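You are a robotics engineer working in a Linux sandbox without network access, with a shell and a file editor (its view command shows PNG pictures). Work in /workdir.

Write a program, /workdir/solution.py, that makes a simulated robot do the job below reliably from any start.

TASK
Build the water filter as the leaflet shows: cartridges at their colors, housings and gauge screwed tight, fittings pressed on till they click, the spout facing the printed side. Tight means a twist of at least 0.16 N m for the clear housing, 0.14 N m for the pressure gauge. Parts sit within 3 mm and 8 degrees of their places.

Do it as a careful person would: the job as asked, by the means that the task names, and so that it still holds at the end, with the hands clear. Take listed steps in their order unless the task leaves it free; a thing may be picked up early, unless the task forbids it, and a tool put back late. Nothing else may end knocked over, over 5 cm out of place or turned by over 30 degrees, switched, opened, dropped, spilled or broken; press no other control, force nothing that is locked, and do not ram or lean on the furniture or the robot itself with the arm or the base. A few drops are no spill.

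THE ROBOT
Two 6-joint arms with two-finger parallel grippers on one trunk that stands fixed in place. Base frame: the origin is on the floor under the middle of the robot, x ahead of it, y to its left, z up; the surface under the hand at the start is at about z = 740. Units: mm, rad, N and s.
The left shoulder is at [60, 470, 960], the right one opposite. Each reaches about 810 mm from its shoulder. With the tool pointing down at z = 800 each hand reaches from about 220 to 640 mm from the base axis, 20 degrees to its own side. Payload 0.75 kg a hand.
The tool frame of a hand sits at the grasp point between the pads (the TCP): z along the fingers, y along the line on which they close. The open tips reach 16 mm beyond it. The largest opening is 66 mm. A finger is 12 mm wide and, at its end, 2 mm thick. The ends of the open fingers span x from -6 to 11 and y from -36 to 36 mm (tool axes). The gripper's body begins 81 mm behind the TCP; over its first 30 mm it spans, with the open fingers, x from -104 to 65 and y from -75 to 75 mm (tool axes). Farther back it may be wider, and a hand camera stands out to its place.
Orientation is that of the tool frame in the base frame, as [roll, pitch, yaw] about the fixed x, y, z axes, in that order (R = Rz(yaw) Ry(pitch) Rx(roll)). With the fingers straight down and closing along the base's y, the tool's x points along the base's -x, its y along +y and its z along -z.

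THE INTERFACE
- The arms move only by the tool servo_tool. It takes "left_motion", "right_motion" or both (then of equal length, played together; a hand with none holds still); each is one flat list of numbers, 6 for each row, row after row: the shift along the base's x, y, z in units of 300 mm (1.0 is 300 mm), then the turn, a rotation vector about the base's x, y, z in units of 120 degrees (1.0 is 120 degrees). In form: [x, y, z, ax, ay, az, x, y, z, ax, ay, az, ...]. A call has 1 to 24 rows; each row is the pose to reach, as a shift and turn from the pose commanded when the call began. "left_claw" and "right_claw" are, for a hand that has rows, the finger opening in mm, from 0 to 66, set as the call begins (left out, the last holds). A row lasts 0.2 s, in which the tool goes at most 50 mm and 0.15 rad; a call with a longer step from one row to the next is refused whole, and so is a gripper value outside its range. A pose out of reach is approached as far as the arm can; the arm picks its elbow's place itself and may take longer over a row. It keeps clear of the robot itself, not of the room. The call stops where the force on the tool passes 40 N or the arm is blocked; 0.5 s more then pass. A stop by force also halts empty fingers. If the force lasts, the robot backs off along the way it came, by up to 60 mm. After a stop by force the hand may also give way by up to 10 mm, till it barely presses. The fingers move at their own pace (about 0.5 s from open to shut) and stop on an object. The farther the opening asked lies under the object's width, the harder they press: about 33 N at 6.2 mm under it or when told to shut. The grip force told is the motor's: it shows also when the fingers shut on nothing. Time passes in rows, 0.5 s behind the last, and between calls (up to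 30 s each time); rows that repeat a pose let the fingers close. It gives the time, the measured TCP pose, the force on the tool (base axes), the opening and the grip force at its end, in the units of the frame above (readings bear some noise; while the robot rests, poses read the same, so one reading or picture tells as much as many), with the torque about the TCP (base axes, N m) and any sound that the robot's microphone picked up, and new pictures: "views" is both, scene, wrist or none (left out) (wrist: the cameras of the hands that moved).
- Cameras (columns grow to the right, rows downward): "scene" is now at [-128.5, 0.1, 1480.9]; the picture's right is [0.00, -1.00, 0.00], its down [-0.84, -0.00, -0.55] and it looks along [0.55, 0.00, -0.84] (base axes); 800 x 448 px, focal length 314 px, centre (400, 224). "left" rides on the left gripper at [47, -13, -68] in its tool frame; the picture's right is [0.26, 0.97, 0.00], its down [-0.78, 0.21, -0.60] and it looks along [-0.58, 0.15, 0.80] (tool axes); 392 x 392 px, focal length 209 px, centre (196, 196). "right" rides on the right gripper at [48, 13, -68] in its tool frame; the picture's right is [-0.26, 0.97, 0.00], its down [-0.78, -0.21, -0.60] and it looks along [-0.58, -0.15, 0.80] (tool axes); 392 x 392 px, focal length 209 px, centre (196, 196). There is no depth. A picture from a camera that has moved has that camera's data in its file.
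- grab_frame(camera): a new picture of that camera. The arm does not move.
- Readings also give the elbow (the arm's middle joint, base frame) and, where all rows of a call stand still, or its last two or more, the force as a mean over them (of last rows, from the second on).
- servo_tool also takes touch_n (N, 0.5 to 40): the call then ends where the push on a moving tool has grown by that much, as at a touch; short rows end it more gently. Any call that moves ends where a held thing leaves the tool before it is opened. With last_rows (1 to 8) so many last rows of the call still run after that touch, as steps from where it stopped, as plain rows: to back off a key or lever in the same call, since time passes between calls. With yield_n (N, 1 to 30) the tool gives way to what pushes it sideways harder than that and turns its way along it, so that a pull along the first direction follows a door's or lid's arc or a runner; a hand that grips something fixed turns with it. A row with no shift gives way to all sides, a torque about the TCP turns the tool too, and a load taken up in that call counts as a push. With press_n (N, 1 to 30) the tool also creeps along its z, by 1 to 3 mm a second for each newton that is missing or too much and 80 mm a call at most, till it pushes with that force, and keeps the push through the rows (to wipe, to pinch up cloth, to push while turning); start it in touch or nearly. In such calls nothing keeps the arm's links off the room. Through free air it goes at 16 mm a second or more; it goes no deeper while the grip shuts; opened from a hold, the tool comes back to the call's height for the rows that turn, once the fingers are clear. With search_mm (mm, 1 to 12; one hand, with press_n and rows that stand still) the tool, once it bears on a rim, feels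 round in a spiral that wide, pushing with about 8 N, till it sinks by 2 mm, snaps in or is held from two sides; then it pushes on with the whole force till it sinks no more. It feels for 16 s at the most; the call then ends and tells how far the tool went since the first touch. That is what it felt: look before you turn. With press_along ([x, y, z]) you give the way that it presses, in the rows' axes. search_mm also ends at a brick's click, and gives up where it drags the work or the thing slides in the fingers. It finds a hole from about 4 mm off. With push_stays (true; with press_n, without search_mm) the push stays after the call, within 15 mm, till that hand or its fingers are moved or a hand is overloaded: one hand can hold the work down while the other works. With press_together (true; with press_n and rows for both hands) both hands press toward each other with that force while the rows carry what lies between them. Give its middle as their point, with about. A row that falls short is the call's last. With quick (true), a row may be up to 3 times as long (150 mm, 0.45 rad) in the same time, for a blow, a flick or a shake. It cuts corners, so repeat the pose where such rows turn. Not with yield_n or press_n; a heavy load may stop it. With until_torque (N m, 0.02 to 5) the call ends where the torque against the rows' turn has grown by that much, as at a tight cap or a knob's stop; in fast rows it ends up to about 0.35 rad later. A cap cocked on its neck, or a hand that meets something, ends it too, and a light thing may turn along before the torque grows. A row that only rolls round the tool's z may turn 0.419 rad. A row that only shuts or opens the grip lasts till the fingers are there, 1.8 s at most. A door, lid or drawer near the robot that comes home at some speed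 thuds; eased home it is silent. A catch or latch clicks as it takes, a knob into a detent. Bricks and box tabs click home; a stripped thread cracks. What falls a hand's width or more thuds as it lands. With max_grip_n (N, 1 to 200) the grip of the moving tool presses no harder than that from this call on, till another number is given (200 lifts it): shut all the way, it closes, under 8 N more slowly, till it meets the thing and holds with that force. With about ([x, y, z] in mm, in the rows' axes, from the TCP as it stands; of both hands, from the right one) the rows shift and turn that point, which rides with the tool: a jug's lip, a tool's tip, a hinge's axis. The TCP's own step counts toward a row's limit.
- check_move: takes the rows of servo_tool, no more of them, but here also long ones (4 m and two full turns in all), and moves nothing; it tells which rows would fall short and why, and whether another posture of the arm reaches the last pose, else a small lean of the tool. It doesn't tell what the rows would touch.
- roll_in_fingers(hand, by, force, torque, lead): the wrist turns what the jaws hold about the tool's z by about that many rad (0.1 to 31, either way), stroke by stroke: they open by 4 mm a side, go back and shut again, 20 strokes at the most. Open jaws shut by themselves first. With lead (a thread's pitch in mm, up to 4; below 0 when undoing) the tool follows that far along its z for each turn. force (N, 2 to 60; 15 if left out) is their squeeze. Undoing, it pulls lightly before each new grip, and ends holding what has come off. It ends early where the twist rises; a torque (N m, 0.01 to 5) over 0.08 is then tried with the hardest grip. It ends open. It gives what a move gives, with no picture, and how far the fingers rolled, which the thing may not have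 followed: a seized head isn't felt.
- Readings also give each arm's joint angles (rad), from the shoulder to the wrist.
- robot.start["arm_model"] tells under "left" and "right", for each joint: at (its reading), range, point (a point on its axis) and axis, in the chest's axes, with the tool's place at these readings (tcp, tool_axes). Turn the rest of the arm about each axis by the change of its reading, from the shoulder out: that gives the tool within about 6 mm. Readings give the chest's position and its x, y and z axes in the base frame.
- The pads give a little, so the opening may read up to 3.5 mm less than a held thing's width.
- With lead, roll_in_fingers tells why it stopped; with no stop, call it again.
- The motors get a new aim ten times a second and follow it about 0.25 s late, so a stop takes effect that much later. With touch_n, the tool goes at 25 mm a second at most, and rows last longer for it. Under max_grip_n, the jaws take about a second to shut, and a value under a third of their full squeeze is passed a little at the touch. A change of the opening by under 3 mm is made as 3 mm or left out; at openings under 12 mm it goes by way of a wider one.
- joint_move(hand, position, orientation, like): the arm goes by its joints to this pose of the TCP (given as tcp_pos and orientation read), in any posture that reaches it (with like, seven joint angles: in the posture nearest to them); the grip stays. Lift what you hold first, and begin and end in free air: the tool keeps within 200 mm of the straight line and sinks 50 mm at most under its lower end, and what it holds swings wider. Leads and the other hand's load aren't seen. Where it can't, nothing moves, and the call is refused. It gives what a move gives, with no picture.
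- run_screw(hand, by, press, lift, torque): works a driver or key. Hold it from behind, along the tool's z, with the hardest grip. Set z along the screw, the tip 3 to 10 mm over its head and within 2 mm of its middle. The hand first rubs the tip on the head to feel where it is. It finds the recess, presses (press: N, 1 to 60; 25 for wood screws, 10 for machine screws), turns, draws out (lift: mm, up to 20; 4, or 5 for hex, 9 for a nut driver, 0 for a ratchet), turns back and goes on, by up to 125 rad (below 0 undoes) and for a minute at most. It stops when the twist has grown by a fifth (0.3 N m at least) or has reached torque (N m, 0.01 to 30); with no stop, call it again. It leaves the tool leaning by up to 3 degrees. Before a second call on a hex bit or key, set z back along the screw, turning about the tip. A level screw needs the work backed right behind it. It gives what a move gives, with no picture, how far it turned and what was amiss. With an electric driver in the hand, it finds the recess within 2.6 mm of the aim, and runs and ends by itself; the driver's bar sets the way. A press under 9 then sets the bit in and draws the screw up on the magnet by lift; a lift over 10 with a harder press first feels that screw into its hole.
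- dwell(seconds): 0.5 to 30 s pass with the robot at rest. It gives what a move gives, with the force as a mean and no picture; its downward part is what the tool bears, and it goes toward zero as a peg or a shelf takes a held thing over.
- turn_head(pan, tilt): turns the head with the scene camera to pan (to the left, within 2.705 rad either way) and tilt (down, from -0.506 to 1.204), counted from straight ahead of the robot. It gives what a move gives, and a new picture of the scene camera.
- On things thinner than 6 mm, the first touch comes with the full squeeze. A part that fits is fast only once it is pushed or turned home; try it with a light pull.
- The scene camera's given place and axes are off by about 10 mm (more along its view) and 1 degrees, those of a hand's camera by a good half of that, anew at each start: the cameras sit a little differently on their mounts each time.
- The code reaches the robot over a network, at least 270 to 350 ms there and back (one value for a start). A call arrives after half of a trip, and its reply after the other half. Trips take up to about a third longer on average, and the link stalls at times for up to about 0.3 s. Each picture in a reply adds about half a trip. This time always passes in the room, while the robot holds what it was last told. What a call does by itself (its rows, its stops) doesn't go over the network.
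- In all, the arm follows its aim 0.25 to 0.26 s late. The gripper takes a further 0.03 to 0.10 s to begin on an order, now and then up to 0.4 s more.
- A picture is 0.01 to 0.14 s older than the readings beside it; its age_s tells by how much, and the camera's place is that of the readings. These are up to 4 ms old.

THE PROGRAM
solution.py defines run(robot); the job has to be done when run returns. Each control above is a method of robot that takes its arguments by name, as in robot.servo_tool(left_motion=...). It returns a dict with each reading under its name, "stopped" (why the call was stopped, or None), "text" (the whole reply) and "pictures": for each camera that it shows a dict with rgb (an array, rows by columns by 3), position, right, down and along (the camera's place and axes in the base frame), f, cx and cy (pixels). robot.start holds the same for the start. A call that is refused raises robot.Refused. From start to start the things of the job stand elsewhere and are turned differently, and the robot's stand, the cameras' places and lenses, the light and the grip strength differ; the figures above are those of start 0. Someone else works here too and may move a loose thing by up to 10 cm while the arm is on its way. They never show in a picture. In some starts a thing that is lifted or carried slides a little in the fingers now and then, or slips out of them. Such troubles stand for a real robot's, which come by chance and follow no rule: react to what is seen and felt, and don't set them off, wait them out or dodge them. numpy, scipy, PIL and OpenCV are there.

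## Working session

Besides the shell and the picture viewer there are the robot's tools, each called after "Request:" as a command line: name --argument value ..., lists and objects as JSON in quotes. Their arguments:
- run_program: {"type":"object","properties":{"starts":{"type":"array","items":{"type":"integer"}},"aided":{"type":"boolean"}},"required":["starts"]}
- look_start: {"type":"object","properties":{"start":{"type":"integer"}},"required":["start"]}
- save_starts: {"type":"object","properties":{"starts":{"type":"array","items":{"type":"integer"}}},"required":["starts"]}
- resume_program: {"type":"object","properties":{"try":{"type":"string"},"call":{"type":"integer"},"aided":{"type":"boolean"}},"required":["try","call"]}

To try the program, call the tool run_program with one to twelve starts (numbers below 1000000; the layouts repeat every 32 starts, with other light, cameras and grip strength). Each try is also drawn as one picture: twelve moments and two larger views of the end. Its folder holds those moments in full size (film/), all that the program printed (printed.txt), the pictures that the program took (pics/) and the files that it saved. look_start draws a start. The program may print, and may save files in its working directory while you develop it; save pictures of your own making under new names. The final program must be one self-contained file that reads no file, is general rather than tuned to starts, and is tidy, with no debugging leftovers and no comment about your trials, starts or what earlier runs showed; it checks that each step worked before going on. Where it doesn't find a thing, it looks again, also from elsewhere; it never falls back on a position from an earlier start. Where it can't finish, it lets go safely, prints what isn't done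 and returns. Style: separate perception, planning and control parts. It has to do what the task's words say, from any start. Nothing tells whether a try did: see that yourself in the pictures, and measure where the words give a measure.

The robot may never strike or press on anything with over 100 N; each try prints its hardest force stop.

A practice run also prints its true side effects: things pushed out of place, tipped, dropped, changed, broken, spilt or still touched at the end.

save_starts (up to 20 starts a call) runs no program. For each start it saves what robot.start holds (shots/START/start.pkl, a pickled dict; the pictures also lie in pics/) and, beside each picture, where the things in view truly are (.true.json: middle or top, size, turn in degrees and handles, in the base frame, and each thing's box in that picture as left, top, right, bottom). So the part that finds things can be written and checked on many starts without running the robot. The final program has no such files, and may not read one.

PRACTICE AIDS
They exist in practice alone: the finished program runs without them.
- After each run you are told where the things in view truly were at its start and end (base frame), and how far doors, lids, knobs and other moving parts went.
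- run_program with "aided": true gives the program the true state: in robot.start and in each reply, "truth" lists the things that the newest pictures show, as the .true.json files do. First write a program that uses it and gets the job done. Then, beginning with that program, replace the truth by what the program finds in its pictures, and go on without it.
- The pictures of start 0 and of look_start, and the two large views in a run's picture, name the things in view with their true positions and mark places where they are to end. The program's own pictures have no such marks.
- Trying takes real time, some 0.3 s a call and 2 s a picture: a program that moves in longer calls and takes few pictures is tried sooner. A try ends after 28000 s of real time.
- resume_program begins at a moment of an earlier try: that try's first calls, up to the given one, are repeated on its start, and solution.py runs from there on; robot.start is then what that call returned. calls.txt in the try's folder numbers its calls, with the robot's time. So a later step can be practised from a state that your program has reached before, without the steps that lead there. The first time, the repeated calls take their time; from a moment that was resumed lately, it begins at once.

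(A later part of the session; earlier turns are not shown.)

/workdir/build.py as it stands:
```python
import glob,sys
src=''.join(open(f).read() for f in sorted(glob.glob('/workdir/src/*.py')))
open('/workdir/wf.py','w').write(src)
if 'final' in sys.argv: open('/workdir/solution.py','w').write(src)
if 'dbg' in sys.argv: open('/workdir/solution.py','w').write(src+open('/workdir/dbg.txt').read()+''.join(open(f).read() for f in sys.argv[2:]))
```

```bash
cd /workdir; cat src/24_world.py; cat dbg.txt; cat x_exp.py; cat dv.py; cat ed.py
```

```text
UNCONFIRMED = 25.0
WORK_AREA = (500, 50), 700
SLIPS = [(pivot, sag) for sag in (0, 6) for pivot in (0, 6, -6, 14, -14, 24, -24, 36, -36)]


class World:
    """What is known of the table and the things on it."""

    def __init__(self, start):
        self.calibration = Calibration(start)
        self.table = Thing(TABLE)
        self.leaflet = Thing(LEAFLET)
        self.base = Thing(BASE)
        self.parts = [Thing(kind) for kind in PARTS]
        self.refuted = []
        self.wood = {}

    def loose(self, kind=None):
        return [thing for thing in self.parts if thing.mount is None and thing.pose is not None and kind in (None, thing.kind)]

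    def missing(self, kind=None):
        return [thing for thing in self.parts if thing.pose is None and kind in (None, thing.kind)]

    def pieces(self, without=()):
        things = [self.base, self.leaflet, *self.parts]
        return [piece for thing in things if thing.pose is not None and thing not in without for piece in thing.pieces]

    def lies_on_table(self, points, margin):
        return (np.abs(carry(inverse(self.table.pose), points)[..., :2]) < TABLE.vertices.max(0)[:2] - margin).all(-1)

    def view(self, reading, camera):
        """The picture of a reading, with the camera's true pose and the table's colour in it."""
        picture, screens = reading['pictures'][camera], [(PLATFORM, np.eye(4))]
        if camera in HANDS:
            q = joint_reading(reading, camera)
            screens += [(solid, self.calibration.tool(camera, q)) for solid in finger_solids(reading[camera + '_gripper_width'])]
            view = View(picture, lambda: self.calibration.camera(camera, q), screens)
        else:
            view = View(picture, lambda: self.calibration.scene_camera(picture), screens)
        view.ignore(view.mask(screens, 2))
        top = self.table.pieces if self.table.pose is not None else [(box((350, 700), (-450, 450), (-1, 0), 'wood'), on_table(0, 0))]
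        bare = view.mask(top) & ~view.mask(screens + self.pieces(), 4)
        if bare.sum() > 15000 or camera not in self.wood:
            self.wood[camera] = np.median(view.colours[bare if bare.any() else view.cover > 0], 0)
        view.wood = self.wood[camera]
        return view

    # ---- furniture, base and calibration

    def find_furniture(self, view):
        """Finds the leaflet and the table in an overview."""
        flat = spread((40, 40, 0.1), (0.01, 0.01, 5))
        found = view.search(LEAFLET, (730, 50), 300, yaws=np.arange(-40, 41, 4) * DEG)
        self.leaflet.pose = view.fit(LEAFLET.solids, found[0][2], flat).pose
        _, spot = max((view.slide(TABLE, 0, on_table(610, 0, yaw), 50) for yaw in np.arange(-20, 21, 2) * DEG),
                      key=lambda item: item[0])
        self.table.pose = view.fit(TABLE.solids, spot, flat, self.leaflet.pieces + view.screens,
                                   reaches=(24, 16, 10, 5, 3)).pose

    def move_base(self, shift, turn, spot=None):
        """The base may have moved by about that much (mm, degrees), maybe to a known spot."""
        self.calibration.loosen_base(shift, turn, spot)
        self.base.pose = self.calibration.base
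        for thing in self.parts:
            if thing.mount is not None:
                thing.pose = self.base.pose @ thing.mount

    def observe_base(self, view, least_share, **options):
        fit = self.calibration.observe(view, BASE.solids, lambda: inverse(view.locate()) @ self.calibration.base,
                                       spread(0.3, 0.1), least_share, others=self.pieces([self.base]) + view.screens, **options)
        self.move_base(0, 0)
        return fit is not None

    def search_base(self, view, centre, radius, yaws=None):
        """The spot at which the base, with what is built on it, fits the picture best."""
        mounted = [solid.moved(thing.mount) for thing in self.parts if thing.mount is not None for solid in thing.kind.solids]
        built = Kind(BASE.name, BASE.solids + mounted, round=False)
        spots = [spot @ turn for _, _, spot in view.search(built, centre, radius, yaws=yaws)[:4]
                 for turn in [np.eye(4)] + [rot_z(np.pi)] * (yaws is None)]
        fits = [view.fit(built.solids, spot, spread((10, 10, 3), (1, 1, 4)), view.screens) for spot in spots]
        best = max(fits, key=lambda fit: fit.share, default=None)
        return None if best is None else on_table(*best.pose[:2, 3], heading(best.pose))

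    def find_base(self, view):
        """Measures the base where it is believed to be; failing that, searches the picture for it."""
        if self.base.pose is not None:
            self.move_base(1, 0.4)
            if self.observe_base(view, 0.7, tries=3):
                return True
        before = self.calibration.state.copy(), self.calibration.covariance.copy()
        spot = self.search_base(view, (450, 50) if self.base.pose is None else self.base.pose[:2, 3], 200)
        if spot is None:
            return False
        self.move_base(10, 4, spot)
        if self.observe_base(view, 0.6, tries=3):
            return True
        self.calibration.state, self.calibration.covariance = before
        self.move_base(0, 0)
        return False

    def calibrate(self, overview, readings):
        """Learns the errors of arms and cameras from an overview and each hand's pictures; tells how many were of use."""
        calibration, used = self.calibration, {}
        for rough in (True, False):
            calibration.forget()
            self.observe_base(self.view(overview, 'scene'), 0.6)
            for hand, series in readings.items():
                view = self.view(series[0], hand)
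                view.image = np.mean([self.view(reading, hand).image for reading in series], 0)
                calibration.observe(view, finger_solids(series[0][hand + '_gripper_width']),
                                    lambda: inverse(calibration.mount(hand)), spread(0.1, 0.15), 0.6,
                                    reaches=(20, 14, 10, 6, 4, 2.5), tries=12, enough=0.95)
            for hand, series in readings.items():
                used[hand] = 0
                for reading in series:
                    view = self.view(reading, hand)
                    found = view.search(BASE, self.base.pose[:2, 3], 50,
                                        yaws=heading(self.base.pose) + np.array([-5, 0, 5]) * DEG) if rough else []
                    used[hand] += self.observe_base(view, 0.78, start=found[0][2] if found else None, tries=8,
                                                    reaches=(14, 10, 6, 4, 2.5) if rough else (5, 3, 2))
        return used

    # ---- parts

    def may_lie(self, kind, point):
        """Whether such a part may be at this point: on the table, within reach, not under the leaflet, not disproved."""
        x, y, _ = carry(inverse(self.leaflet.pose), point)
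        return (self.lies_on_table(point, 5) and (x < 15 or abs(y) > 205)
                and min(length(point[:2] - shoulder[:2, 3]) for shoulder in SHOULDER.values()) < 790
                and not any(kind is other and length(point[:2] - xy) < 25 for other, xy in self.refuted))

    def discover(self, view, centre, radius):
        """Looks for the parts whose places are not known, among the pixels that nothing else explains."""
        cover = view.cover.copy()
        view.ignore(view.mask(self.pieces(), 1))
        for least in (0.62, 0.45, 0.33):
            for kind in dict.fromkeys(thing.kind for thing in self.missing()):
                for thing in self.missing(kind):
                    found = view.search(kind, centre, radius, allowed=lambda point: self.may_lie(kind, point))
                    if not found or found[0][0] < least:
                        break
                    _, thing.rest, spot = found[0]
                    thing.pose, thing.doubt = spot @ kind.rests[thing.rest], UNCONFIRMED
                    view.ignore(view.mask(thing.pieces, 1))
        view.restore(cover)

    def exposure(self, view, thing):
        """The share of the thing that the view should show."""
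        points = carry(thing.pose, thing.kind.vertices[::7] * 0.9 + 0.1 * thing.kind.vertices.mean(0))
        pieces = [(solid, view.local(T)) for solid, T in thing.pieces + view.screens + self.pieces([thing])]
        pixels = view.pixel(points)
        return np.mean(view.contains(pixels, 3) & (view.first_hits(pieces, pixels) < len(thing.pieces)))

    def review(self, view):
        """Checks in an overview that the loose parts are still in their places, and looks for those that are not."""
        gone = [thing for thing in self.loose() if thing.rest is not None and self.exposure(view, thing) > 0.8
                and view.slide(thing.kind, thing.rest, thing.spot, 4)[0] < thing.kind.least_score(thing.rest)
                and self.fit_resting(view, thing, thing.rest, thing.spot).share < thing.kind.least_share + 0.2]
        for thing in gone:
            thing.pose = None
        self.discover(view, *WORK_AREA)

    def inspect(self, view, reach=380):
        """Measures the loose parts that a hand's camera sees well and that are not known as exactly yet."""
        for thing in self.loose():
            distance = length(view.camera[:3, 3] - thing.pose[:3, 3])
            if distance < min(reach, 120 * thing.doubt) and self.exposure(view, thing) > 0.8:
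                if not self.refine(view, thing, thing.doubt) and thing.doubt >= UNCONFIRMED:
                    thing.pose = None

    def fit_resting(self, view, thing, rest, spot):
        """The spot of a thing that rests on the table, by its outline."""
        resting = thing.kind.rests[rest]
        turns = len(thing.kind.yaws(resting)) > 1
        return view.fit([solid.moved(resting) for solid in thing.kind.look(rest)], spot,
                        spread((5, 5, 0.3), (0.3, 0.3, 12 if turns else 0.01)), self.pieces([thing]) + view.screens, tries=2)

    def refine(self, view, thing, radius):
        """Finds the thing near where it is believed to be and measures it. Where its colours fail, its outline must be plain."""
        if thing.rest is None:
            return self.measure(view, thing, spread(1.5, 3))
        kind, cover = thing.kind, view.cover.copy()
        view.ignore(view.mask([(solid, T) for solid, T in self.pieces([thing])
                               if length(carry(T, solid.vertices.mean(0))[:2] - thing.spot[:2, 3]) > 10], 1))
        score, spot = view.slide(kind, thing.rest, thing.spot, 4)
        found = view.search(kind, thing.spot[:2, 3], radius)[:4] if radius >= UNCONFIRMED else [(score, thing.rest, spot)]
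        found = [item for item in found if item[0] > max(kind.least_score(item[1]), found[0][0] - 0.12)]
        view.restore(cover)
        fits = [(score, rest, self.fit_resting(view, thing, rest, spot))
                for score, rest, spot in found + [(score, thing.rest, thing.spot)]]
        fits = [(score, rest, fit) for score, rest, fit in fits
                if fit.points >= 12 and fit.share >= kind.least_share + 0.15 * (score < kind.least_score(rest))]
        if not fits:
            return False
        _, thing.rest, fit = max(fits, key=lambda item: item[0] + item[2].share)
        thing.pose = on_table(*fit.pose[:2, 3], heading(fit.pose)) @ kind.rests[thing.rest]
        thing.doubt = length(view.camera[:3, 3] - fit.pose[:3, 3]) / 150
        return True

    def measure(self, view, thing, covariance):
        """Measures a part on the base by its outline; False if it is not about where expected."""
        fit = view.fit(thing.kind.solids, thing.pose, covariance, self.pieces([thing]) + view.screens, tries=4)
        if fit.share < thing.kind.least_share or fit.points < 12:
            return False
        thing.pose = fit.pose
        if thing.mount is not None:
            thing.mount = inverse(self.base.pose) @ fit.pose
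        return True

    def sits(self, view, place):
        """Whether the view shows the part on its seat."""
        thing = place.part
        thing.pose, thing.mount = self.base.pose @ place.seat, place.seat
        if not self.measure(view, thing, spread((0.6, 0.6, 2), (2, 2, 0.01 if thing.kind.round else 5))):
            return False
        error = between(place.seat, thing.mount)
        return (length(error[:2]) < 2.5 and abs(error[2]) < (5 if place.fixing and not place.fixed else 2.5)
                and length(error[3:]) < 6 * DEG)

    def caught(self, view, place):
        """The best fit of a part that hangs too high or askew on its place."""
        thing, fits = place.part, []
        for z in np.arange(place.entry + 2, place.lodge, -8):
            for tilt in ((0, 0), (14, 0), (-14, 0), (0, 14), (0, -14)):
                T = self.base.pose @ place.mount(z) @ twist(np.r_[0, 0, 0, tilt, 0] * DEG)
                fits.append(view.fit(thing.kind.solids, T, spread((2, 2, 4), (7, 7, 0.01 if thing.kind.round else 10)),
                                     self.pieces([thing]) + view.screens))
        return max(fits, key=lambda fit: fit.share * (fit.points >= 20))

    def measure_held(self, view, thing, pads):
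        """The pose of a part in the fingers; that it slid or pivoted is believed only if that fits clearly better."""
        held, others = inverse(pads) @ thing.pose, self.pieces([thing]) + view.screens
        best = view.fit(thing.kind.solids, thing.pose, covariance_at(held, spread((0.8, 0.3, 0.8), (0.5, 0.7, 1))), others)
        to_beat, points = best.share + 0.1, 0.9 * best.points
        for pivot, sag in SLIPS:
            if to_beat > 0.97:
                break
            fit = view.fit(thing.kind.solids, raised(pads, -sag) @ rot_y(pivot * DEG) @ held,
                           covariance_at(held, spread((2, 0.3, 2.5), (0.7, 4, 2))), others, reaches=(12, 8, 5, 3, 2.5))
            if fit.share > to_beat and fit.points > points:
                best, to_beat, points = fit, fit.share + 0.02, 0.9 * fit.points
        return best if best.share >= thing.kind.least_share and best.points >= 12 else None


# ---------------- DEBUG TAIL
import pickle as _pk, time as _tm, traceback as _tb, os as _os, builtins as _bi
np.set_printoptions(precision=1, suppress=True, linewidth=200)
_OUT = None
def wrapped(angle): return (angle + np.pi) % (2 * np.pi) - np.pi
def say(*a): _bi.print(*a, file=_OUT, flush=True)
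_NAMES = {'blue cap': 'blue centering cap', 'spout': 'chrome spout'}
_S = dict(job=None, n=0, truth=[], pic=0, t0=0)
def _truth(kind, p):
    T = [t for t in _S['truth'] if t['name'] == _NAMES.get(kind.name, kind.name)]
    return min(T, key=lambda t: length(np.array(t['centre']) - p)) if T else None
def _terr(kind, T):
    c = carry(T, (0, 0, kind.height / 2)); t = _truth(kind, c)
    if t is None or length(np.array(t['centre']) - c) > 60: return 'notruth'
    return 'est-true %s tilt %s/%.0f' % (c - t['centre'] - _S.get('off', 0), t.get('tilt'), np.arccos(np.clip(T[2, 2], -1, 1)) / DEG)
def _wrap(cls, name, after=None, before=None):
    f = getattr(cls, name)
    def g(*a, **k):
        if before: before(*a, **k)
        r = f(*a, **k)
        if after: after(r, *a, **k)
        return r
    setattr(cls, name, staticmethod(g) if isinstance(cls.__dict__[name], staticmethod) else g)
def _state():
    w = _S['job'].world; c = w.calibration
    return dict(cal=(c.state.copy(), c.covariance.copy(), c.mounts), table=w.table.pose, leaflet=w.leaflet.pose, base=w.base.pose,
                parts=[(t.pose, t.rest, t.doubt, None if t.mount is None else t.mount.copy()) for t in w.parts], wood=dict(w.wood))
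def _call(r, link, control, **k):
    _S['n'] += 1
    if r.get('truth'): _S['truth'] = r['truth']
    if r.get('heard'): say('      heard', r['heard'])
    if r.get('stopped'): say('      STOP', r['stopped'][:90])
    if 'out of reach' in r['text']: say('      REACH', [l for l in r['text'].split('\n') if 'out of reach' in l])
    if r.get('pictures') and _S['job']:
        _S['pic'] += 1; _pk.dump((r, _state()), open('p%03d.pkl' % _S['pic'], 'wb'))
_wrap(Link, 'call', _call)
def _sent(r, a, *x, **k):
    with open('c.txt', 'a') as f: _bi.print(_S['n'], a.hand[0], *(a.command / DEG).round(3), *(a.q / DEG).round(3), *a.read('ft_force'), *a.read('wrist_torque'), a.width, file=f)
_wrap(Arm, 'send', _sent)
def _at(): return '[%d p%d %.0fs]' % (_S['n'], _S['pic'], _tm.time() - _S['t0'])
def _fs(f): return 'FAIL' if f is None else 'share %.2f n%d' % (f.share, f.points)
_wrap(World, 'refine', lambda r, w, v, t, rad: say('    refine p%d' % _S['pic'], t.kind.name, 'r%.0f' % rad, 'ok' if r else 'FAIL', _fs(_S.get('fit')), t.spot[:2, 3], 'rest', t.rest, _terr(t.kind, t.pose)))
_wrap(World, 'measure', lambda r, w, v, t, c: say('    measure p%d' % _S['pic'], t.kind.name, 'ok' if r else 'FAIL', _fs(_S['fit']), '%s %s' % (between(_S['mp'], _S['fit'].pose) / np.repeat((1, DEG), 3), _terr(t.kind, _S['fit'].pose))), lambda w, v, t, c: _S.update(mp=t.pose))
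_wrap(World, 'sits', lambda r, w, v, p: say('    sits', r, _at()))
_wrap(World, 'caught', lambda r, w, v, p: say('    caught', _fs(r), between(w.base.pose @ p.seat, r.pose) / np.repeat((1, DEG), 3)))
_wrap(World, 'measure_held', lambda r, w, v, t, c: say('    held p%d' % _S['pic'], t.kind.name, _fs(r), '' if r is None else '%s %s' % (between(t.pose, r.pose) / np.repeat((1, DEG), 3), _terr(t.kind, r.pose))))
def _ob(w, *a, **k): _S['b'] = w.calibration.base
def _oa(r, w, v, *a, **k):
    t = _truth(BASE, w.base.pose[:3, 3]); b = w.base.pose
    if r and t and length(v.camera[:3, 3] - b[:3, 3]) < 500: _S['off'] = np.r_[b[:2, 3] - t['centre'][:2], 0]
    if not _S.get('quiet'): say('    base p%d' % _S['pic'], _fs(_S.get('fit')) if r else 'FAIL ' + _fs(_S.get('fit')), 'moved', between(_S['b'], b)[[0, 1, 5]] / (1, 1, DEG), '' if t is None else 'est-true %s %.1f' % (b[:2, 3] - t['centre'][:2], wrapped(heading(b) - t['yaw'] * DEG) / DEG))
_wrap(World, 'observe_base', _oa, _ob)
_wrap(View, 'fit', lambda r, *a, **k: _S.update(fit=r))
_wrap(World, 'calibrate', lambda r, *a: (_S.update(quiet=0), say('  calibrated', r, _at())), lambda *a: _S.update(quiet=1))
def _db(w, *a): _S['miss'] = w.missing()
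_wrap(World, 'discover', lambda r, w, *a: _S['miss'] and say('    discover p%d' % _S['pic'], [(t.kind.name, None if t.pose is None else t.spot[:2, 3].round().tolist()) for t in _S['miss']] if len(_S['miss']) < 9 else [t.kind.name for t in w.missing()]), _db)
def _mv(j, t, m):
    T = t.pose @ m.turn @ m.grasp.tool
    say('  pick', t.kind.name, m.hand, 'cost %.1f' % m.cost, 'grasp', grasps_of(t.kind).index(m.grasp), 'w', m.grasp.width, 'lean %.0f>%.0f' % (lean(T) / DEG, lean(m.target @ m.grasp.tool) / DEG), 'to', m.target[:2, 3], 'rest', m.rest, _at())
_wrap(Job, 'pick', None, _mv)
_wrap(Job, 'close_on', lambda r, j, a, T, g: say('    gripped w %.1f err' % a.width, a.error(T, PAD) / np.repeat((1, DEG), 3), 'q', (a.q / DEG).round(), _at()))
def _snap(j, p):
    say('STEP', p, 'part' if p.part else '', 'seen' * int(p.seen), 'fixed' * int(p.fixed), _at())
    _pk.dump((_state(), [(None if q.part is None else j.world.parts.index(q.part), q.fixed, q.seen) for q in j.places], {h: (a.command, a.bias, a.drag) for h, a in j.arms.items()}), open('s%d.pkl' % _S['n'], 'wb'))
_wrap(Job, 'advance', None, _snap)
_wrap(Job, 'drag', lambda r, j, way, h, g: say('    dragged', between(way[-1], j.world.base.pose) / np.repeat((1, DEG), 3), _at()), lambda j, way, h, g: say('  drag', h, way[0][:2, 3], way[-1][:2, 3], 'turn %.0f' % (wrapped(heading(way[-1]) - heading(way[0])) / DEG), 'lean %.0f' % (lean(g.tool) / DEG), _at()))
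_wrap(Arm, 'enter', lambda r, a, T, p, *d: say('    enter left %.1f' % r, a.error(T, p) / np.repeat((1, DEG), 3), 'F %.1f' % a.bearing(), 'q', (a.q / DEG).round(), _at()))
_wrap(Arm, 'glide', lambda r, a, T, p, *x: say('    glide left %.1f' % r, a.error(T, p) / np.repeat((1, DEG), 3), 'F %.1f' % a.bearing(), _at()))
_wrap(Job, 'press', lambda r, j, a, *x: say('    press', j.link.clicked, 'dz %.1f F %.1f' % (a.tool[2, 3] - _S['z'], a.bearing()), 'ft', a.read('ft_force'), _at()), lambda j, a, *x: _S.update(z=a.tool[2, 3]))
_wrap(Job, 'tighten', lambda r, a: say('    tighten', r, 'tw %.2f' % a.twisting(), 'M', a.read('wrist_torque')[2], 'turn %.1f' % ((a.q[5] - _S['z']) / DEG), 'total %.2f' % (_S.pop('roll', 0) / 2 / np.pi), _at()), lambda a: _S.update(z=a.q[5]))
_wrap(Arm, 'roll', lambda r, a, ang, *x, **k: k and _S.update(roll=_S.get('roll', 0) + a.q[5] - _S['q6']), lambda a, *x, **k: _S.update(q6=a.q[5]))
def print(*a): say('!!', *a, _at()); _bi.print(*a)
def run(robot):
    global _OUT
    _OUT = open('t.txt', 'w'); _S['t0'] = _tm.time()
    try:
        job = _S['job'] = MAKE(robot)
        SETUP(job)
        job.run()
    except Exception:
        say(_tb.format_exc()); _bi.print('CRASH')
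def SETUP(job): pass

def MAKE(robot): return Job(robot)
def _resumed(robot, file):
    d = _pk.load(open('/workdir/runs/' + file, 'rb'))
    st = d[1] if '/p' in file else d[0]
    W = World.__new__(World); c = W.calibration = Calibration.__new__(Calibration); c.state, c.covariance, c.mounts = st['cal']
    W.table = Thing(TABLE, st['table']); W.leaflet = Thing(LEAFLET, st['leaflet']); W.base = Thing(BASE, st['base']); W.refuted = []; W.wood = st['wood']
    W.parts = [Thing(k, *p) for k, p in zip(PARTS, st['parts'])]
    init = World.__init__; World.__init__ = lambda self, start: self.__dict__.update(W.__dict__)
    job = Job(robot); World.__init__ = init
    if '/s' in file:
        for p, (i, *f) in zip(job.places, d[1]): p.part, p.fixed, p.seen = None if i is None else job.world.parts[i], bool(f[0] and p.fixing), f[-1]
        for h, a in job.arms.items(): a.bias, a.drag = d[2][h][1:]
        job.survey = lambda: True
    return job

def MAKE(robot):
    return _resumed(robot, '032_start9/p026.pkl' if 'start9' in _os.getcwd() else '032_start14/s226.pkl')
def SETUP(job):
    job.survey = lambda: True
    job.places = job.places if 'start9' in _os.getcwd() else job.places[:1]
    if 'start9' in _os.getcwd(): job.advance = lambda p: True
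    else: job.position_base = lambda: True
_press = Job.press
def press(self, arm, point, most, *a):
    q = arm.q
    for force in (6, 9):
        for trim in (0, -0.3, -0.6, -0.9, -0.3, 0):
            c = arm.strain(q, force * np.r_[0.4 * arm.tool[:2, 2], -1], point); c[2] += trim * DEG
            arm.send([c] * 2); say('   ', force, trim, ((arm.q - q) / DEG).round(2).tolist(), arm.read('ft_force'), '%.1f' % arm.bearing(), self.link.clicked)
    _press(self, arm, point, most, *a)
Job.press = press
import os,pickle,glob,time,sys
os.system('python3 /workdir/build.py')
from wf import *
np.set_printoptions(precision=2,suppress=True,linewidth=170)
def data(s): return pickle.load(open(glob.glob(f'/workdir/runs/02[34]_start{s}/log.pkl')[0],'rb'))
def campose(p): return frame(np.array([p['right'],p['down'],p['along']]).T,p['position'])
def tr(L,name): return [t for t in L[2]['o']['truth'] if t['name']==name]
def draw(view,items,z=2,rot=False,txt=''):
    "items: (solids,T,others)"
    im=cv2.resize(view.image[:,:,::-1].clip(0,255).astype(np.uint8),None,fx=z,fy=z,interpolation=cv2.INTER_CUBIC)
    for solids,T,oth in items:
        P,px,n,st=view.outline(solids,T,oth)
        if not len(P): continue
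        d,c=view.edge_offsets(px,n,st,2.5)
        for p,g in zip(px,(abs(d)<1)&(c>.2)): cv2.circle(im,tuple(int(round(v)) for v in (p+.5)*z-.5),1 if z>1.4 else 0,(0,255,0) if g else (0,0,255),-1)
    if rot: im=im[::-1,::-1].copy()
    cv2.putText(im,txt,(4,14),0,.45,(0,255,255)); return im
def sheet(ims,cols,out='/workdir/v/a.png'):
    ims=list(ims)
    while len(ims)%cols: ims.append(np.zeros_like(ims[0]))
    cv2.imwrite(out,np.vstack([np.hstack(ims[i:i+cols]) for i in range(0,len(ims),cols)]))
def getcal(s):
    cal=Calibration.__new__(Calibration); cal.state,cal.covariance,cal.mounts=pickle.load(open('/workdir/cals.pkl','rb'))[s]; return cal
def sview(cal,L):
    p=L[2]['o']['pictures']['scene']; v=View(p,cal.scene_camera(p))
    v.wood=np.median(v.colours[v.mask([(box((350,700),(-450,450),(739,740),'wood'),np.eye(4))])],0); return v
def restore(st):
    W=World.__new__(World); c=W.calibration=Calibration.__new__(Calibration); c.state,c.covariance,c.mounts=st['cal']
    W.table=Thing(TABLE,st['table']); W.leaflet=Thing(LEAFLET,st['leaflet']); W.base=Thing(BASE,st['base']); W.refuted=[]; W.wood=st['wood']
    W.parts=[Thing(k,*p) for k,p in zip(PARTS,st['parts'])]; return W
def rundir(r): return glob.glob('/workdir/runs/%s'%(r if '_' in str(r) else '%03d_*'%int(r)))[0]
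def pic(r,n):
    o,st=pickle.load(open(rundir(r)+'/p%03d.pkl'%n,'rb')); W=restore(st); return W,W.view(o,list(o['pictures'])[0]),o
def snap(r,n):
    st,pl,a=pickle.load(open(rundir(r)+'/s%d.pkl'%n,'rb')); W=restore(st); P=leaflet_steps()
    for p,(i,*f) in zip(P,pl): p.part,p.fixed,p.seen=None if i is None else W.parts[i],bool(f[0] and p.fixing),f[-1]
    return W,P
def park(h): return PARKED[h]

def wrapped(angle): return (angle + np.pi) % (2 * np.pi) - np.pi
def sub(f,a,b,n=1):
    f='/workdir/src/'+f; s=open(f).read(); assert s.count(a)>=1,(f,a); open(f,'w').write(s.replace(a,b,n))
def span(f,a,b,new):
    f='/workdir/src/'+f; s=open(f).read(); i=s.index(a); j=s.index(b,i) if b else len(s); open(f,'w').write(s[:i]+new+s[j:])
```

```bash
cd /workdir; grep -h "STOP\|REACH" runs/03*/t.txt | sed 's/[0-9.]\+/N/g' | sort | uniq -c | sort -rn | head -20; grep -n -B8 -A6 "STOP" runs/032_start7/t.txt | cut -c1-200 | head -90
```

```text
     29       STOP stopped in row N (right hand): the torque grew by the amount asked; the commanded pose is 
     26       REACH ["right hand out of reach, approached as far as the arm can: row N (row N: the arm can't take that pose from this posture; short by N mm and N rad)"]
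     12       STOP stopped in row N (left hand): the torque grew by the amount asked; the commanded pose is n
      7       STOP stopped in row N (right hand): the force on the tool passed its limit at N N (the reading
      4       STOP stopped in row N (left hand): the force on the tool passed its limit at N N (the readings
      1       STOP stopped in row N (left hand): the held thing left the tool; the commanded pose is now the 
      1       REACH ["left hand out of reach, approached as far as the arm can: row N (row N: the arm can't take that pose from this posture; short by N mm and N rad)"]
27-    gripped w 55.5 err [ 0.9  0.3  1.2  0.1 -0.3  0. ] q [ 39.  58.  52. -11.  86. -38.] [70 p24 295s]
28-    held p25 clear housing FAIL 
29-    glide left 0.7 [ 0.4 -0.  -0.7  0.   0.1 -0.1] F 2.3 [93 p25 336s]
30-    base p26 share 0.98 n194 moved [-0.  0. -0.] est-true [ 2.6 -2.7] -0.3
31-  drag right [407.6  -2.7] [367.6 -42.7] turn 0 lean 10 [100 p26 353s]
32-    base p27 share 0.96 n357 moved [-0. -0.  0.] est-true [ 2.5 -2.6] -0.3
33-    glide left -0.1 [-1.2 -0.2  0.1 -0.2  0.2 -0.1] F -1.0 [109 p27 368s]
34-    gripped w 47.2 err [ 0.3 -0.   0.8  0.2 -0.2  0.1] q [51. 56. 52.  0. 62.  7.] [113 p27 372s]
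35:      STOP stopped in row 3 (right hand): the force on the tool passed its limit at 40 N (the reading
36-!! Mishap: stopped in row 3 (right hand): the force on the tool passed its limit at 40 N (the readings are from after the stop); the commanded pose is now the measured one [117 p27 379s]
37-    base p28 share 0.98 n195 moved [-0.2 -0.5 -0.1] est-true [ 2.2 -2.7] -0.6
38-    refine p29 rubber seal r25 ok share 0.70 n52 [211.7 -21.1] rest 0 est-true [-0.8  1.5  0.5] tilt 0/0
39-  pick rubber seal left cost 5.0 grasp 10 w 30 lean 30>30 to [325. 600.] rest 0 [127 p29 416s]
40-    refine p30 rubber seal r5 ok share 0.81 n62 [211.5 -21.4] rest 0 est-true [-1.   1.3  0.5] tilt 0/0
41-    glide left -1.2 [ 1.4 -0.5  1.2 -0.2 -0.3 -0.1] F 2.7 [136 p30 426s]
--
70-    enter left 2.7 [-0.9 -2.8  1.3 -0.5  0.2  0.1] F 9.6 q [ 62.  52.  57.  10.  57. 150.] [253 p42 656s]
71-    base p43 share 0.96 n193 moved [ 0.2 -0.1  0. ] est-true [ 0.6 -1.5] -0.5
72-    held p43 inlet elbow share 0.89 n90 [-0.6  0.1  0.3  0.3  3.7 -0.5] est-true [ 0.7 -8.9 -1.2] tilt 1/3
73-    enter left -0.2 [-0.5  0.9  4.2 -0.  -0.2 -0.1] F -0.9 q [ 61.  50.  63.  13.  50. 147.] [265 p43 673s]
74-    glide left 0.2 [ 0.1  0.7 -0.2  0.4 -0.1  0.1] F -0.3 [268 p43 676s]
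75-    base p44 share 0.98 n189 moved [-0.1  0.1  0. ] est-true [ 0.7 -1.4] -0.5
76-    held p44 inlet elbow share 0.83 n85 [-0.  -0.   0.2  0.1  0.  -0. ] est-true [ 0.9 -9.1 -0.9] tilt 2/0
77-      heard snap
78:      STOP stopped in row 2 (right hand): the force on the tool passed its limit at 40 N (the reading
79-!! Mishap: stopped in row 2 (right hand): the force on the tool passed its limit at 40 N (the readings are from after the stop); the commanded pose is now the measured one [278 p44 693s]
80-STEP inlet elbow part   [284 p44 703s]
81-    base p45 share 0.99 n457 moved [ 0.7 -0.2  0.1] est-true [ 1.5 -2.1] -0.4
82-    measure p45 inlet elbow ok share 0.82 n37 [ 0.2  0.1  0.3  0.1 -0.5  0.8] est-true [ 0.7 -8.6  0.1] tilt 0/0
83-    sits True [287 p45 708s]
84-STEP red port cap    [287 p45 708s]
```

```bash
cd /workdir; cat src/20_view.py
```

```text
# ====================================================================================== perception

# Each material's colour next to that of the table: mean and deviation of (log brightness, red - blue, green excess).
MATERIALS = {
    'wood': ((-0.05, 0.0, 0.0), (0.25, 0.07, 0.025)),
    'white': ((0.70, -0.44, 0.01), (0.22, 0.08, 0.03)),
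    'grey': ((0.20, -0.52, 0.0), (0.28, 0.08, 0.03)),
    'black': ((-0.72, -0.34, 0.0), (0.30, 0.12, 0.04)),
    'blue': ((-0.05, -1.35, -0.04), (0.25, 0.25, 0.06)),
    'red': ((-0.35, 0.55, -0.40), (0.35, 0.18, 0.09)),
    'green': ((-0.25, -0.73, 0.48), (0.33, 0.17, 0.11)),
    'orange': ((0.10, 0.65, 0.05), (0.30, 0.22, 0.05)),
    'brass': ((-0.15, 0.50, 0.22), (0.40, 0.25, 0.08)),
    'gleam': ((0.30, -0.32, 0.02), (0.35, 0.12, 0.03)),
    'mirror': ((0.25, -0.30, 0.02), (0.40, 0.13, 0.03)),
    'clear': ((0.20, -0.36, 0.01), (0.20, 0.09, 0.03)),
}
GLARING = ('white', 'gleam', 'mirror')
COLOUR_AXES = np.array([[1 / 3, 1, -0.5], [1 / 3, 0, 1], [1 / 3, -1, -0.5]], np.float32)
EDGE_WEIGHTS = np.array([0.7, 0.8, 0.9], np.float32)
NEAR_PLANE = 10.0


def colour_of(rgb):
    return np.log(np.asarray(rgb, np.float32) + 12) @ COLOUR_AXES


@dataclass
class Fit:
    """A pose found from an outline, its covariance (own axes), and how much of the outline was really there."""
    pose: np.ndarray
    covariance: np.ndarray
    share: float
    points: int


class View:
    """One picture. `locate` gives its camera's pose; `screens` are (solid, pose) pairs of the robot that may show."""

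    def __init__(self, picture, locate, screens):
        self.image = cv2.GaussianBlur(np.asarray(picture['rgb'], np.float32), (0, 0), 0.6)
        self.size = np.array(self.image.shape[1::-1])
        self.focal, self.centre = picture['f'], np.array([picture['cx'], picture['cy']]) - 0.5
        self.locate, self.camera = locate, locate()
        self._screens = [(solid, self.local(T)) for solid, T in screens]
        self.wood = None
        self.cover = np.ones(self.image.shape[:2], np.float32)
        self._likeness = {}

    @property
    def screens(self):
        return [(solid, self.camera @ T) for solid, T in self._screens]

    def local(self, T):
        return inverse(self.camera) @ T

    def project(self, local_points):
        return local_points[..., :2] / np.maximum(local_points[..., 2:], 1e-6) * self.focal + self.centre

    def pixel(self, points):
        return self.project(carry(inverse(self.camera), points))

    def rays(self, pixels):
        return np.concatenate([(pixels - self.centre) / self.focal, np.ones(pixels.shape[:-1] + (1,))], -1)

    def on_plane(self, pixels, z):
        rays = self.rays(np.asarray(pixels, float)) @ self.camera[:3, :3].T
        return self.camera[:3, 3] + rays * ((z - self.camera[2, 3]) / np.minimum(rays[..., 2:], -1e-3))

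    def contains(self, pixels, border=0):
        return ((pixels >= border) & (pixels <= self.size - 1 - border)).all(-1)

    def contour(self, solid, local_pose):
        """The corners of a solid's silhouette in order: in the camera's frame and in pixels."""
        points = carry(local_pose, solid.vertices)
        front = points[:, 2] >= NEAR_PLANE
        if not front.any():
            return None
        if not front.all():
            a, b = points[front][:, None], points[~front][None]
            cuts = a + (b - a) * (a[..., 2:] - NEAR_PLANE) / (a[..., 2:] - b[..., 2:])
            points = np.vstack([points[front], cuts.reshape(-1, 3)])
        pixels = self.project(points)
        order = cv2.convexHull(pixels.astype(np.float32), returnPoints=False)[:, 0]
        return points[order], pixels[order]

    # ---- regions: which pixels look like a material, and where a shape matches them

    def paint(self, canvas, solid, local_pose, value, shrink=1, corner=(0, 0)):
        contour = self.contour(solid, local_pose)
        if contour is not None:
            pixels = (contour[1] + 0.5) / shrink - 0.5 - corner
            cv2.fillConvexPoly(canvas, (pixels.clip(-3e4, 3e4) * 16).round().astype(np.int32), value, shift=4)

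    def mask(self, pieces, margin=0):
        canvas = np.zeros(self.cover.shape, np.uint8)
        for solid, T in pieces:
            self.paint(canvas, solid, self.local(T), 1)
        return cv2.dilate(canvas, np.ones((2 * margin + 1,) * 2, np.uint8)) > 0

    def ignore(self, mask):
        self.restore(self.cover * ~mask)

    def restore(self, cover):
        self.cover = cover
        self._likeness = {key: value for key, value in self._likeness.items() if key[1] is None}

    @cached_property
    def colours(self):
        return colour_of(self.image)

    def density(self, material):
        mean, deviation = np.array(MATERIALS[material], np.float32)
        off = (self.colours - self.wood - mean) / deviation
        if material in GLARING:
            off[..., 0] = np.minimum(off[..., 0], 0.5)
        return (1 + (off ** 2).sum(-1) / 12) ** -7.5

    def likeness(self, material, shrink=None):
        """How surely each pixel shows the material; when shrunk, ignored pixels count as nothing."""
        key = material, shrink
        if key not in self._likeness:
            if key == ('any', None):
                self._likeness[key] = np.ones_like(self.cover)
            elif shrink is None:
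                own = self.density(material)
                self._likeness[key] = own / (own + (material != 'wood') * self.density('wood') + 0.02)
            else:
                self._likeness[key] = cv2.resize(self.likeness(material) * self.cover, None, fx=1 / shrink,
                                                 fy=1 / shrink, interpolation=cv2.INTER_AREA)
        return self._likeness[key]

    def match(self, solids, T, reach):
        """Slides the shape by up to `reach` pixels; gives the best score (1 is perfect) and the pixel shift."""
        local = self.local(T)
        corners = carry(local, np.vstack([solid.vertices for solid in solids]))
        pixels = self.project(corners).clip(-60, self.size + 60)
        extent = np.ptp(pixels, axis=0)
        if corners[:, 2].min() < NEAR_PLANE or extent.min() < 1:
            return -1.0, np.zeros(2)
        shrink = 2 ** int(np.clip(np.log2(np.sqrt(extent.prod()) / 28), 0, 3))
        corner = np.floor(pixels.min(0) / shrink).astype(int) - 4
        width, height = (extent / shrink).astype(int) + 10
        materials = sorted({solid.material for solid in solids})
        labels = np.zeros((2 * height, 2 * width), np.uint8)
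        centres = carry(T, np.array([solid.vertices.mean(0) for solid in solids]))
        for k in np.lexsort((-length(centres - self.camera[:3, 3]), np.round(centres[:, 2] / 3))):
            self.paint(labels, solids[k], local, materials.index(solids[k].material) + 1, shrink / 2, 2 * corner)
        steps = int(reach / shrink) + 1
        window = (int(width + 2 * steps), int(height + 2 * steps))
        shift = np.array([[1, 0, steps - corner[0]], [0, 1, steps - corner[1]]], float)

        def correlate(image, template):
            small = cv2.resize(4 * template.astype(np.float32), (width, height), interpolation=cv2.INTER_AREA)
            return cv2.matchTemplate(cv2.warpAffine(image, shift, window, flags=cv2.INTER_NEAREST), small, cv2.TM_CCORR)

        scores, whole = 0.0, np.zeros(labels.shape)
        for k, material in enumerate(materials, 1):
            inside = (labels == k).astype(np.uint8)
            if material != 'mask' and inside.any():
                around = cv2.dilate(inside, np.ones((11, 11), np.uint8)) * (labels == 0)
                weight = np.sqrt(inside.sum())
                scores += correlate(self.likeness(material, shrink),
                                    inside / weight - around * weight / max(around.sum(), 5 * weight))
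                whole += inside / weight
        if not whole.any():
            return -1.0, np.zeros(2)
        scores /= 0.2 * whole.sum() + 0.8 * np.maximum(correlate(self.likeness('any', shrink), whole), 0.4 * whole.sum())
        _, best, _, place = cv2.minMaxLoc(scores)
        return best, (np.array(place) - steps) * shrink

    def slide(self, kind, rest, spot, reach):
        """Best match of a thing resting near `spot`: its score and its spot."""
        score, shift = self.match(kind.look(rest), spot @ kind.rests[rest], reach)
        middle = carry(spot @ kind.rests[rest], (0, 0, kind.height / 2))
        handicap = 0.08 * (kind.stands and rest > 0)
        return score - handicap, pose(*(self.on_plane(self.pixel(middle) + shift, middle[2]) - middle)) @ spot

    def search(self, kind, centre, radius, yaws=None, allowed=lambda point: True):
        """The best places for a thing on the table within `radius` of `centre`: (score, rest, spot)."""
        gap = 0.17 * length(self.camera[:3, 3] - (*centre, TABLE_Z))
        steps = np.arange(-round(radius / gap), round(radius / gap) + 1) * gap
        points = np.array([(centre[0] + dx, centre[1] + dy, TABLE_Z) for dx, dy in product(steps, steps)
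                           if np.hypot(dx, dy) <= radius + gap / 2])
        evidence = cv2.dilate(sum(cv2.blur(self.likeness(material, 1), (3, 3)) for material in
                                  {solid.material for solid in kind.solids} - {'mask'}), np.ones((65, 65), np.uint8))
        found = []
        for point, pixel in zip(points, self.pixel(points)):
            if self.contains(pixel, -25) and evidence[tuple(pixel.clip(0, self.size - 1).astype(int)[::-1])] > 0.4:
                reach = self.focal * min(radius, 0.6 * gap) / length(self.camera[:3, 3] - point)
                for rest in range(len(kind.rests)):
                    for yaw in kind.yaws(kind.rests[rest]) if yaws is None else yaws:
                        found.append((*self.slide(kind, rest, on_table(*point[:2], yaw), reach), rest))
        found.sort(key=lambda item: -item[0])
        best = []
        for _, spot, rest in found:
            crowd = sum(length(spot[:2, 3] - other[:2, 3]) < 20 for _, _, other in best)
            if crowd < 4 and len(best) < 24 and length(spot[:2, 3] - centre) < radius + 15 and allowed(spot[:3, 3]):
                score, spot = self.slide(kind, rest, spot, 3)
                best.append((score, rest, spot))
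        return sorted(best, key=lambda item: -item[0])

    # ---- edges: the exact pose of a shape from its outline

    def first_hits(self, pieces, pixels):
        """For each pixel the index of the nearest of the pieces (solid, local pose), or -1."""
        rays = self.rays(pixels)
        depth, index = np.full(len(rays), np.inf), np.full(len(rays), -1)
        for k, (solid, T) in enumerate(pieces):
            points = carry(T, solid.vertices)
            flat = points[:, :2] / np.maximum(points[:, 2:], 1e-3)
            near = np.flatnonzero(((rays[:, :2] >= flat.min(0)) & (rays[:, :2] <= flat.max(0))).all(1))
            if len(near):
                normals = solid.planes[:, :3] @ T[:3, :3].T
                slope = rays[near] @ normals.T + 1e-12
                crossing = (normals @ T[:3, 3] - solid.planes[:, 3]) / slope
                entry = np.where(slope < 0, crossing, 0).max(1)
                hit = (entry < np.where(slope > 0, crossing, np.inf).min(1)) & (entry < depth[near])
                depth[near[hit]], index[near[hit]] = entry[hit], k
        return index

    @staticmethod
    def is_opaque(solid, local_pose):
        """A clear tube mirrors when it is seen at a grazing angle."""
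        if solid.material != 'clear':
            return True
        sight, axis = carry(local_pose, solid.vertices.mean(0)), local_pose[:3, :3] @ solid.axis
        return abs(sight @ axis) > 0.8 * length(sight)

    def outline(self, solids, T, others):
        """Visible outline points: in the thing's frame, in pixels, their normals and the colour step across them.

        At the edge of a mirror the step is not known beforehand (NaN).
        """
        local = self.local(T)
        pieces = [(solid, local) for solid in solids if self.is_opaque(solid, local)]
        samples = [(np.zeros(0, int), np.zeros((0, 3)), np.zeros((0, 2)), np.zeros((0, 2)))]
        for k, (solid, _) in enumerate(pieces):
            contour = self.contour(solid, local) if solid.sharp else None
            if contour is None:
                continue
            corners, pixels = contour
            sides = np.roll(pixels, -1, 0) - pixels
            lengths = length(sides) + 1e-9
            ends = np.cumsum(lengths)
            along = np.arange(1.2, ends[-1], 2.5)
            i = np.searchsorted(ends, along)
            share = (1 - (ends[i] - along) / lengths[i])[:, None]
            a, b = corners[i], np.roll(corners, -1, 0)[i]
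            points = ((1 - share) * a / a[:, 2:] + share * b / b[:, 2:]) / ((1 - share) / a[:, 2:] + share / b[:, 2:])
            sample = (np.full(len(i), k), points, pixels[i] + share * sides[i], sides[i, ::-1] * (1, -1) / lengths[i, None])
            samples.append([column[self.contains(sample[2], 4)] for column in sample])
        owner, points, pixels, normals = map(np.concatenate, zip(*samples))
        pieces += [(solid, self.local(place)) for solid, place in others if self.is_opaque(solid, self.local(place))]
        hits = self.first_hits(pieces, np.vstack([pixels + normals * step for step in (-2, -0.7, 0.7, 3)])).reshape(4, -1)
        names = np.array([solid.material for solid, _ in pieces] + ['white' if solids[0].material == 'wood' else 'wood'])
        names = np.where(names == 'clear', 'mirror', names)
        colours = np.array([MATERIALS.get(name, MATERIALS['wood'])[0] for name in names]) * EDGE_WEIGHTS
        step = colours[hits[2]] - colours[hits[1]]
        mirror = (names[hits[1]] == 'mirror') & (names[hits[2]] != 'mirror')
        good = ((hits[1] == owner) & ((length(step) > 0.15) | mirror) & (names[hits[2]] == names[hits[3]])
                & (names[hits] != 'mask').all(0))
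        step[mirror] = np.nan
        return carry(inverse(local), points[good]), pixels[good], normals[good], step[good]

    def edge_offsets(self, pixels, normals, steps, reach):
        """How far along each normal the expected colour step really lies, and how clear it is."""
        offsets = np.arange(-reach - 2, reach + 2.01, 0.5)
        grid = pixels[:, None] + normals[:, None] * offsets[:, None]
        grids = [(grid + side * (normals[:, ::-1] * (-1, 1))[:, None]).astype(np.float32) for side in (-1, 0, 1)]
        rgb = sum(cv2.remap(self.image, g[..., 0], g[..., 1], cv2.INTER_LINEAR, borderMode=cv2.BORDER_REPLICATE)
                  for g in grids) / 3
        colours = colour_of(rgb) * EDGE_WEIGHTS
        change, offsets = colours[:, 4:] - colours[:, :-4], offsets[2:-2]
        size = np.nan_to_num(length(steps), nan=0.45)[:, None]
        wanted = np.where(np.isnan(steps[:, :1]), length(change), np.einsum('nsc,nc->ns', change, steps / size))
        clarity = (wanted - 0.5 * np.sqrt(np.maximum((change ** 2).sum(2) - wanted ** 2, 0))) / size
        peak = (wanted[:, 1:-1] >= wanted[:, 2:]) & (wanted[:, 1:-1] > wanted[:, :-2])
        merit = peak * clarity[:, 1:-1].clip(0, 0.5) * np.exp(-0.8 * (offsets[1:-1] / reach) ** 2)
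        rows, best = np.arange(len(pixels)), merit.argmax(1) + 1
        around = rgb[rows[:, None], best[:, None] + np.arange(-1, 6)]
        rise = np.diff(np.einsum('nsc,nc->ns', around, around[:, -1] - around[:, 0])).clip(0) ** 2 + 1e-6
        return (offsets[best] + rise @ np.arange(-1.25, 1.3, 0.5) / rise.sum(1),
                ((clarity[rows, best] * (merit[rows, best - 1] > 0) - 0.06) / 0.2).clip(0, 1))

    def fit(self, solids, expected, covariance, others=(), start=None, reaches=(8, 5, 3, 2.5), tries=1, enough=0.88):
        """Fits the outline of the solids, given the expected pose and its covariance in the thing's own axes.

        While too little of the outline is met, it starts anew from a jittered pose.
        """
        best, dice = None, np.random.default_rng(0)
        start = expected if start is None else start
        jitter = np.linalg.inv(np.linalg.inv(covariance) + np.linalg.inv(spread(6, 4)))
        for attempt in range(tries):
            offset = dice.multivariate_normal(np.zeros(6), jitter) * (attempt > 0)
            fit = self.converge(solids, expected, covariance, others, start @ twist(offset), reaches)
            if best is None or fit.share > best.share:
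                best = fit
            if best.share >= enough:
                break
        return best

    def converge(self, solids, expected, covariance, others, T, reaches):
        prior = np.linalg.inv(covariance)
        for reach in reaches:
            points, pixels, normals, steps = self.outline(solids, T, others)
            if len(points) < 6:
                return Fit(expected, covariance, 0.0, 0)
            offsets, clarity = self.edge_offsets(pixels, normals, steps, reach)
            local = self.local(T)
            seen = carry(local, points)
            pull = (self.focal / seen[:, 2:] * np.c_[normals, -(normals * seen[:, :2]).sum(1) / seen[:, 2]]) @ local[:3, :3]
            J, error, move = np.c_[pull, np.cross(points, pull)], between(expected, T), np.zeros(6)
            for scale in np.geomspace(reach, max(reach / 5, 0.6), 6):
                weights = clarity / (1 + ((offsets - J @ move) / scale) ** 2) ** 2 / max(scale, 1) ** 2
                information = J.T @ (J * weights[:, None]) + prior
                move = np.linalg.solve(information, J.T @ (weights * offsets) - prior @ error)
            T = T @ twist(move)
        good = (np.abs(offsets - J @ move) < 1) & (clarity > 0.2)
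        return Fit(T, np.linalg.inv(information), good.mean(), int(good.sum()))
```

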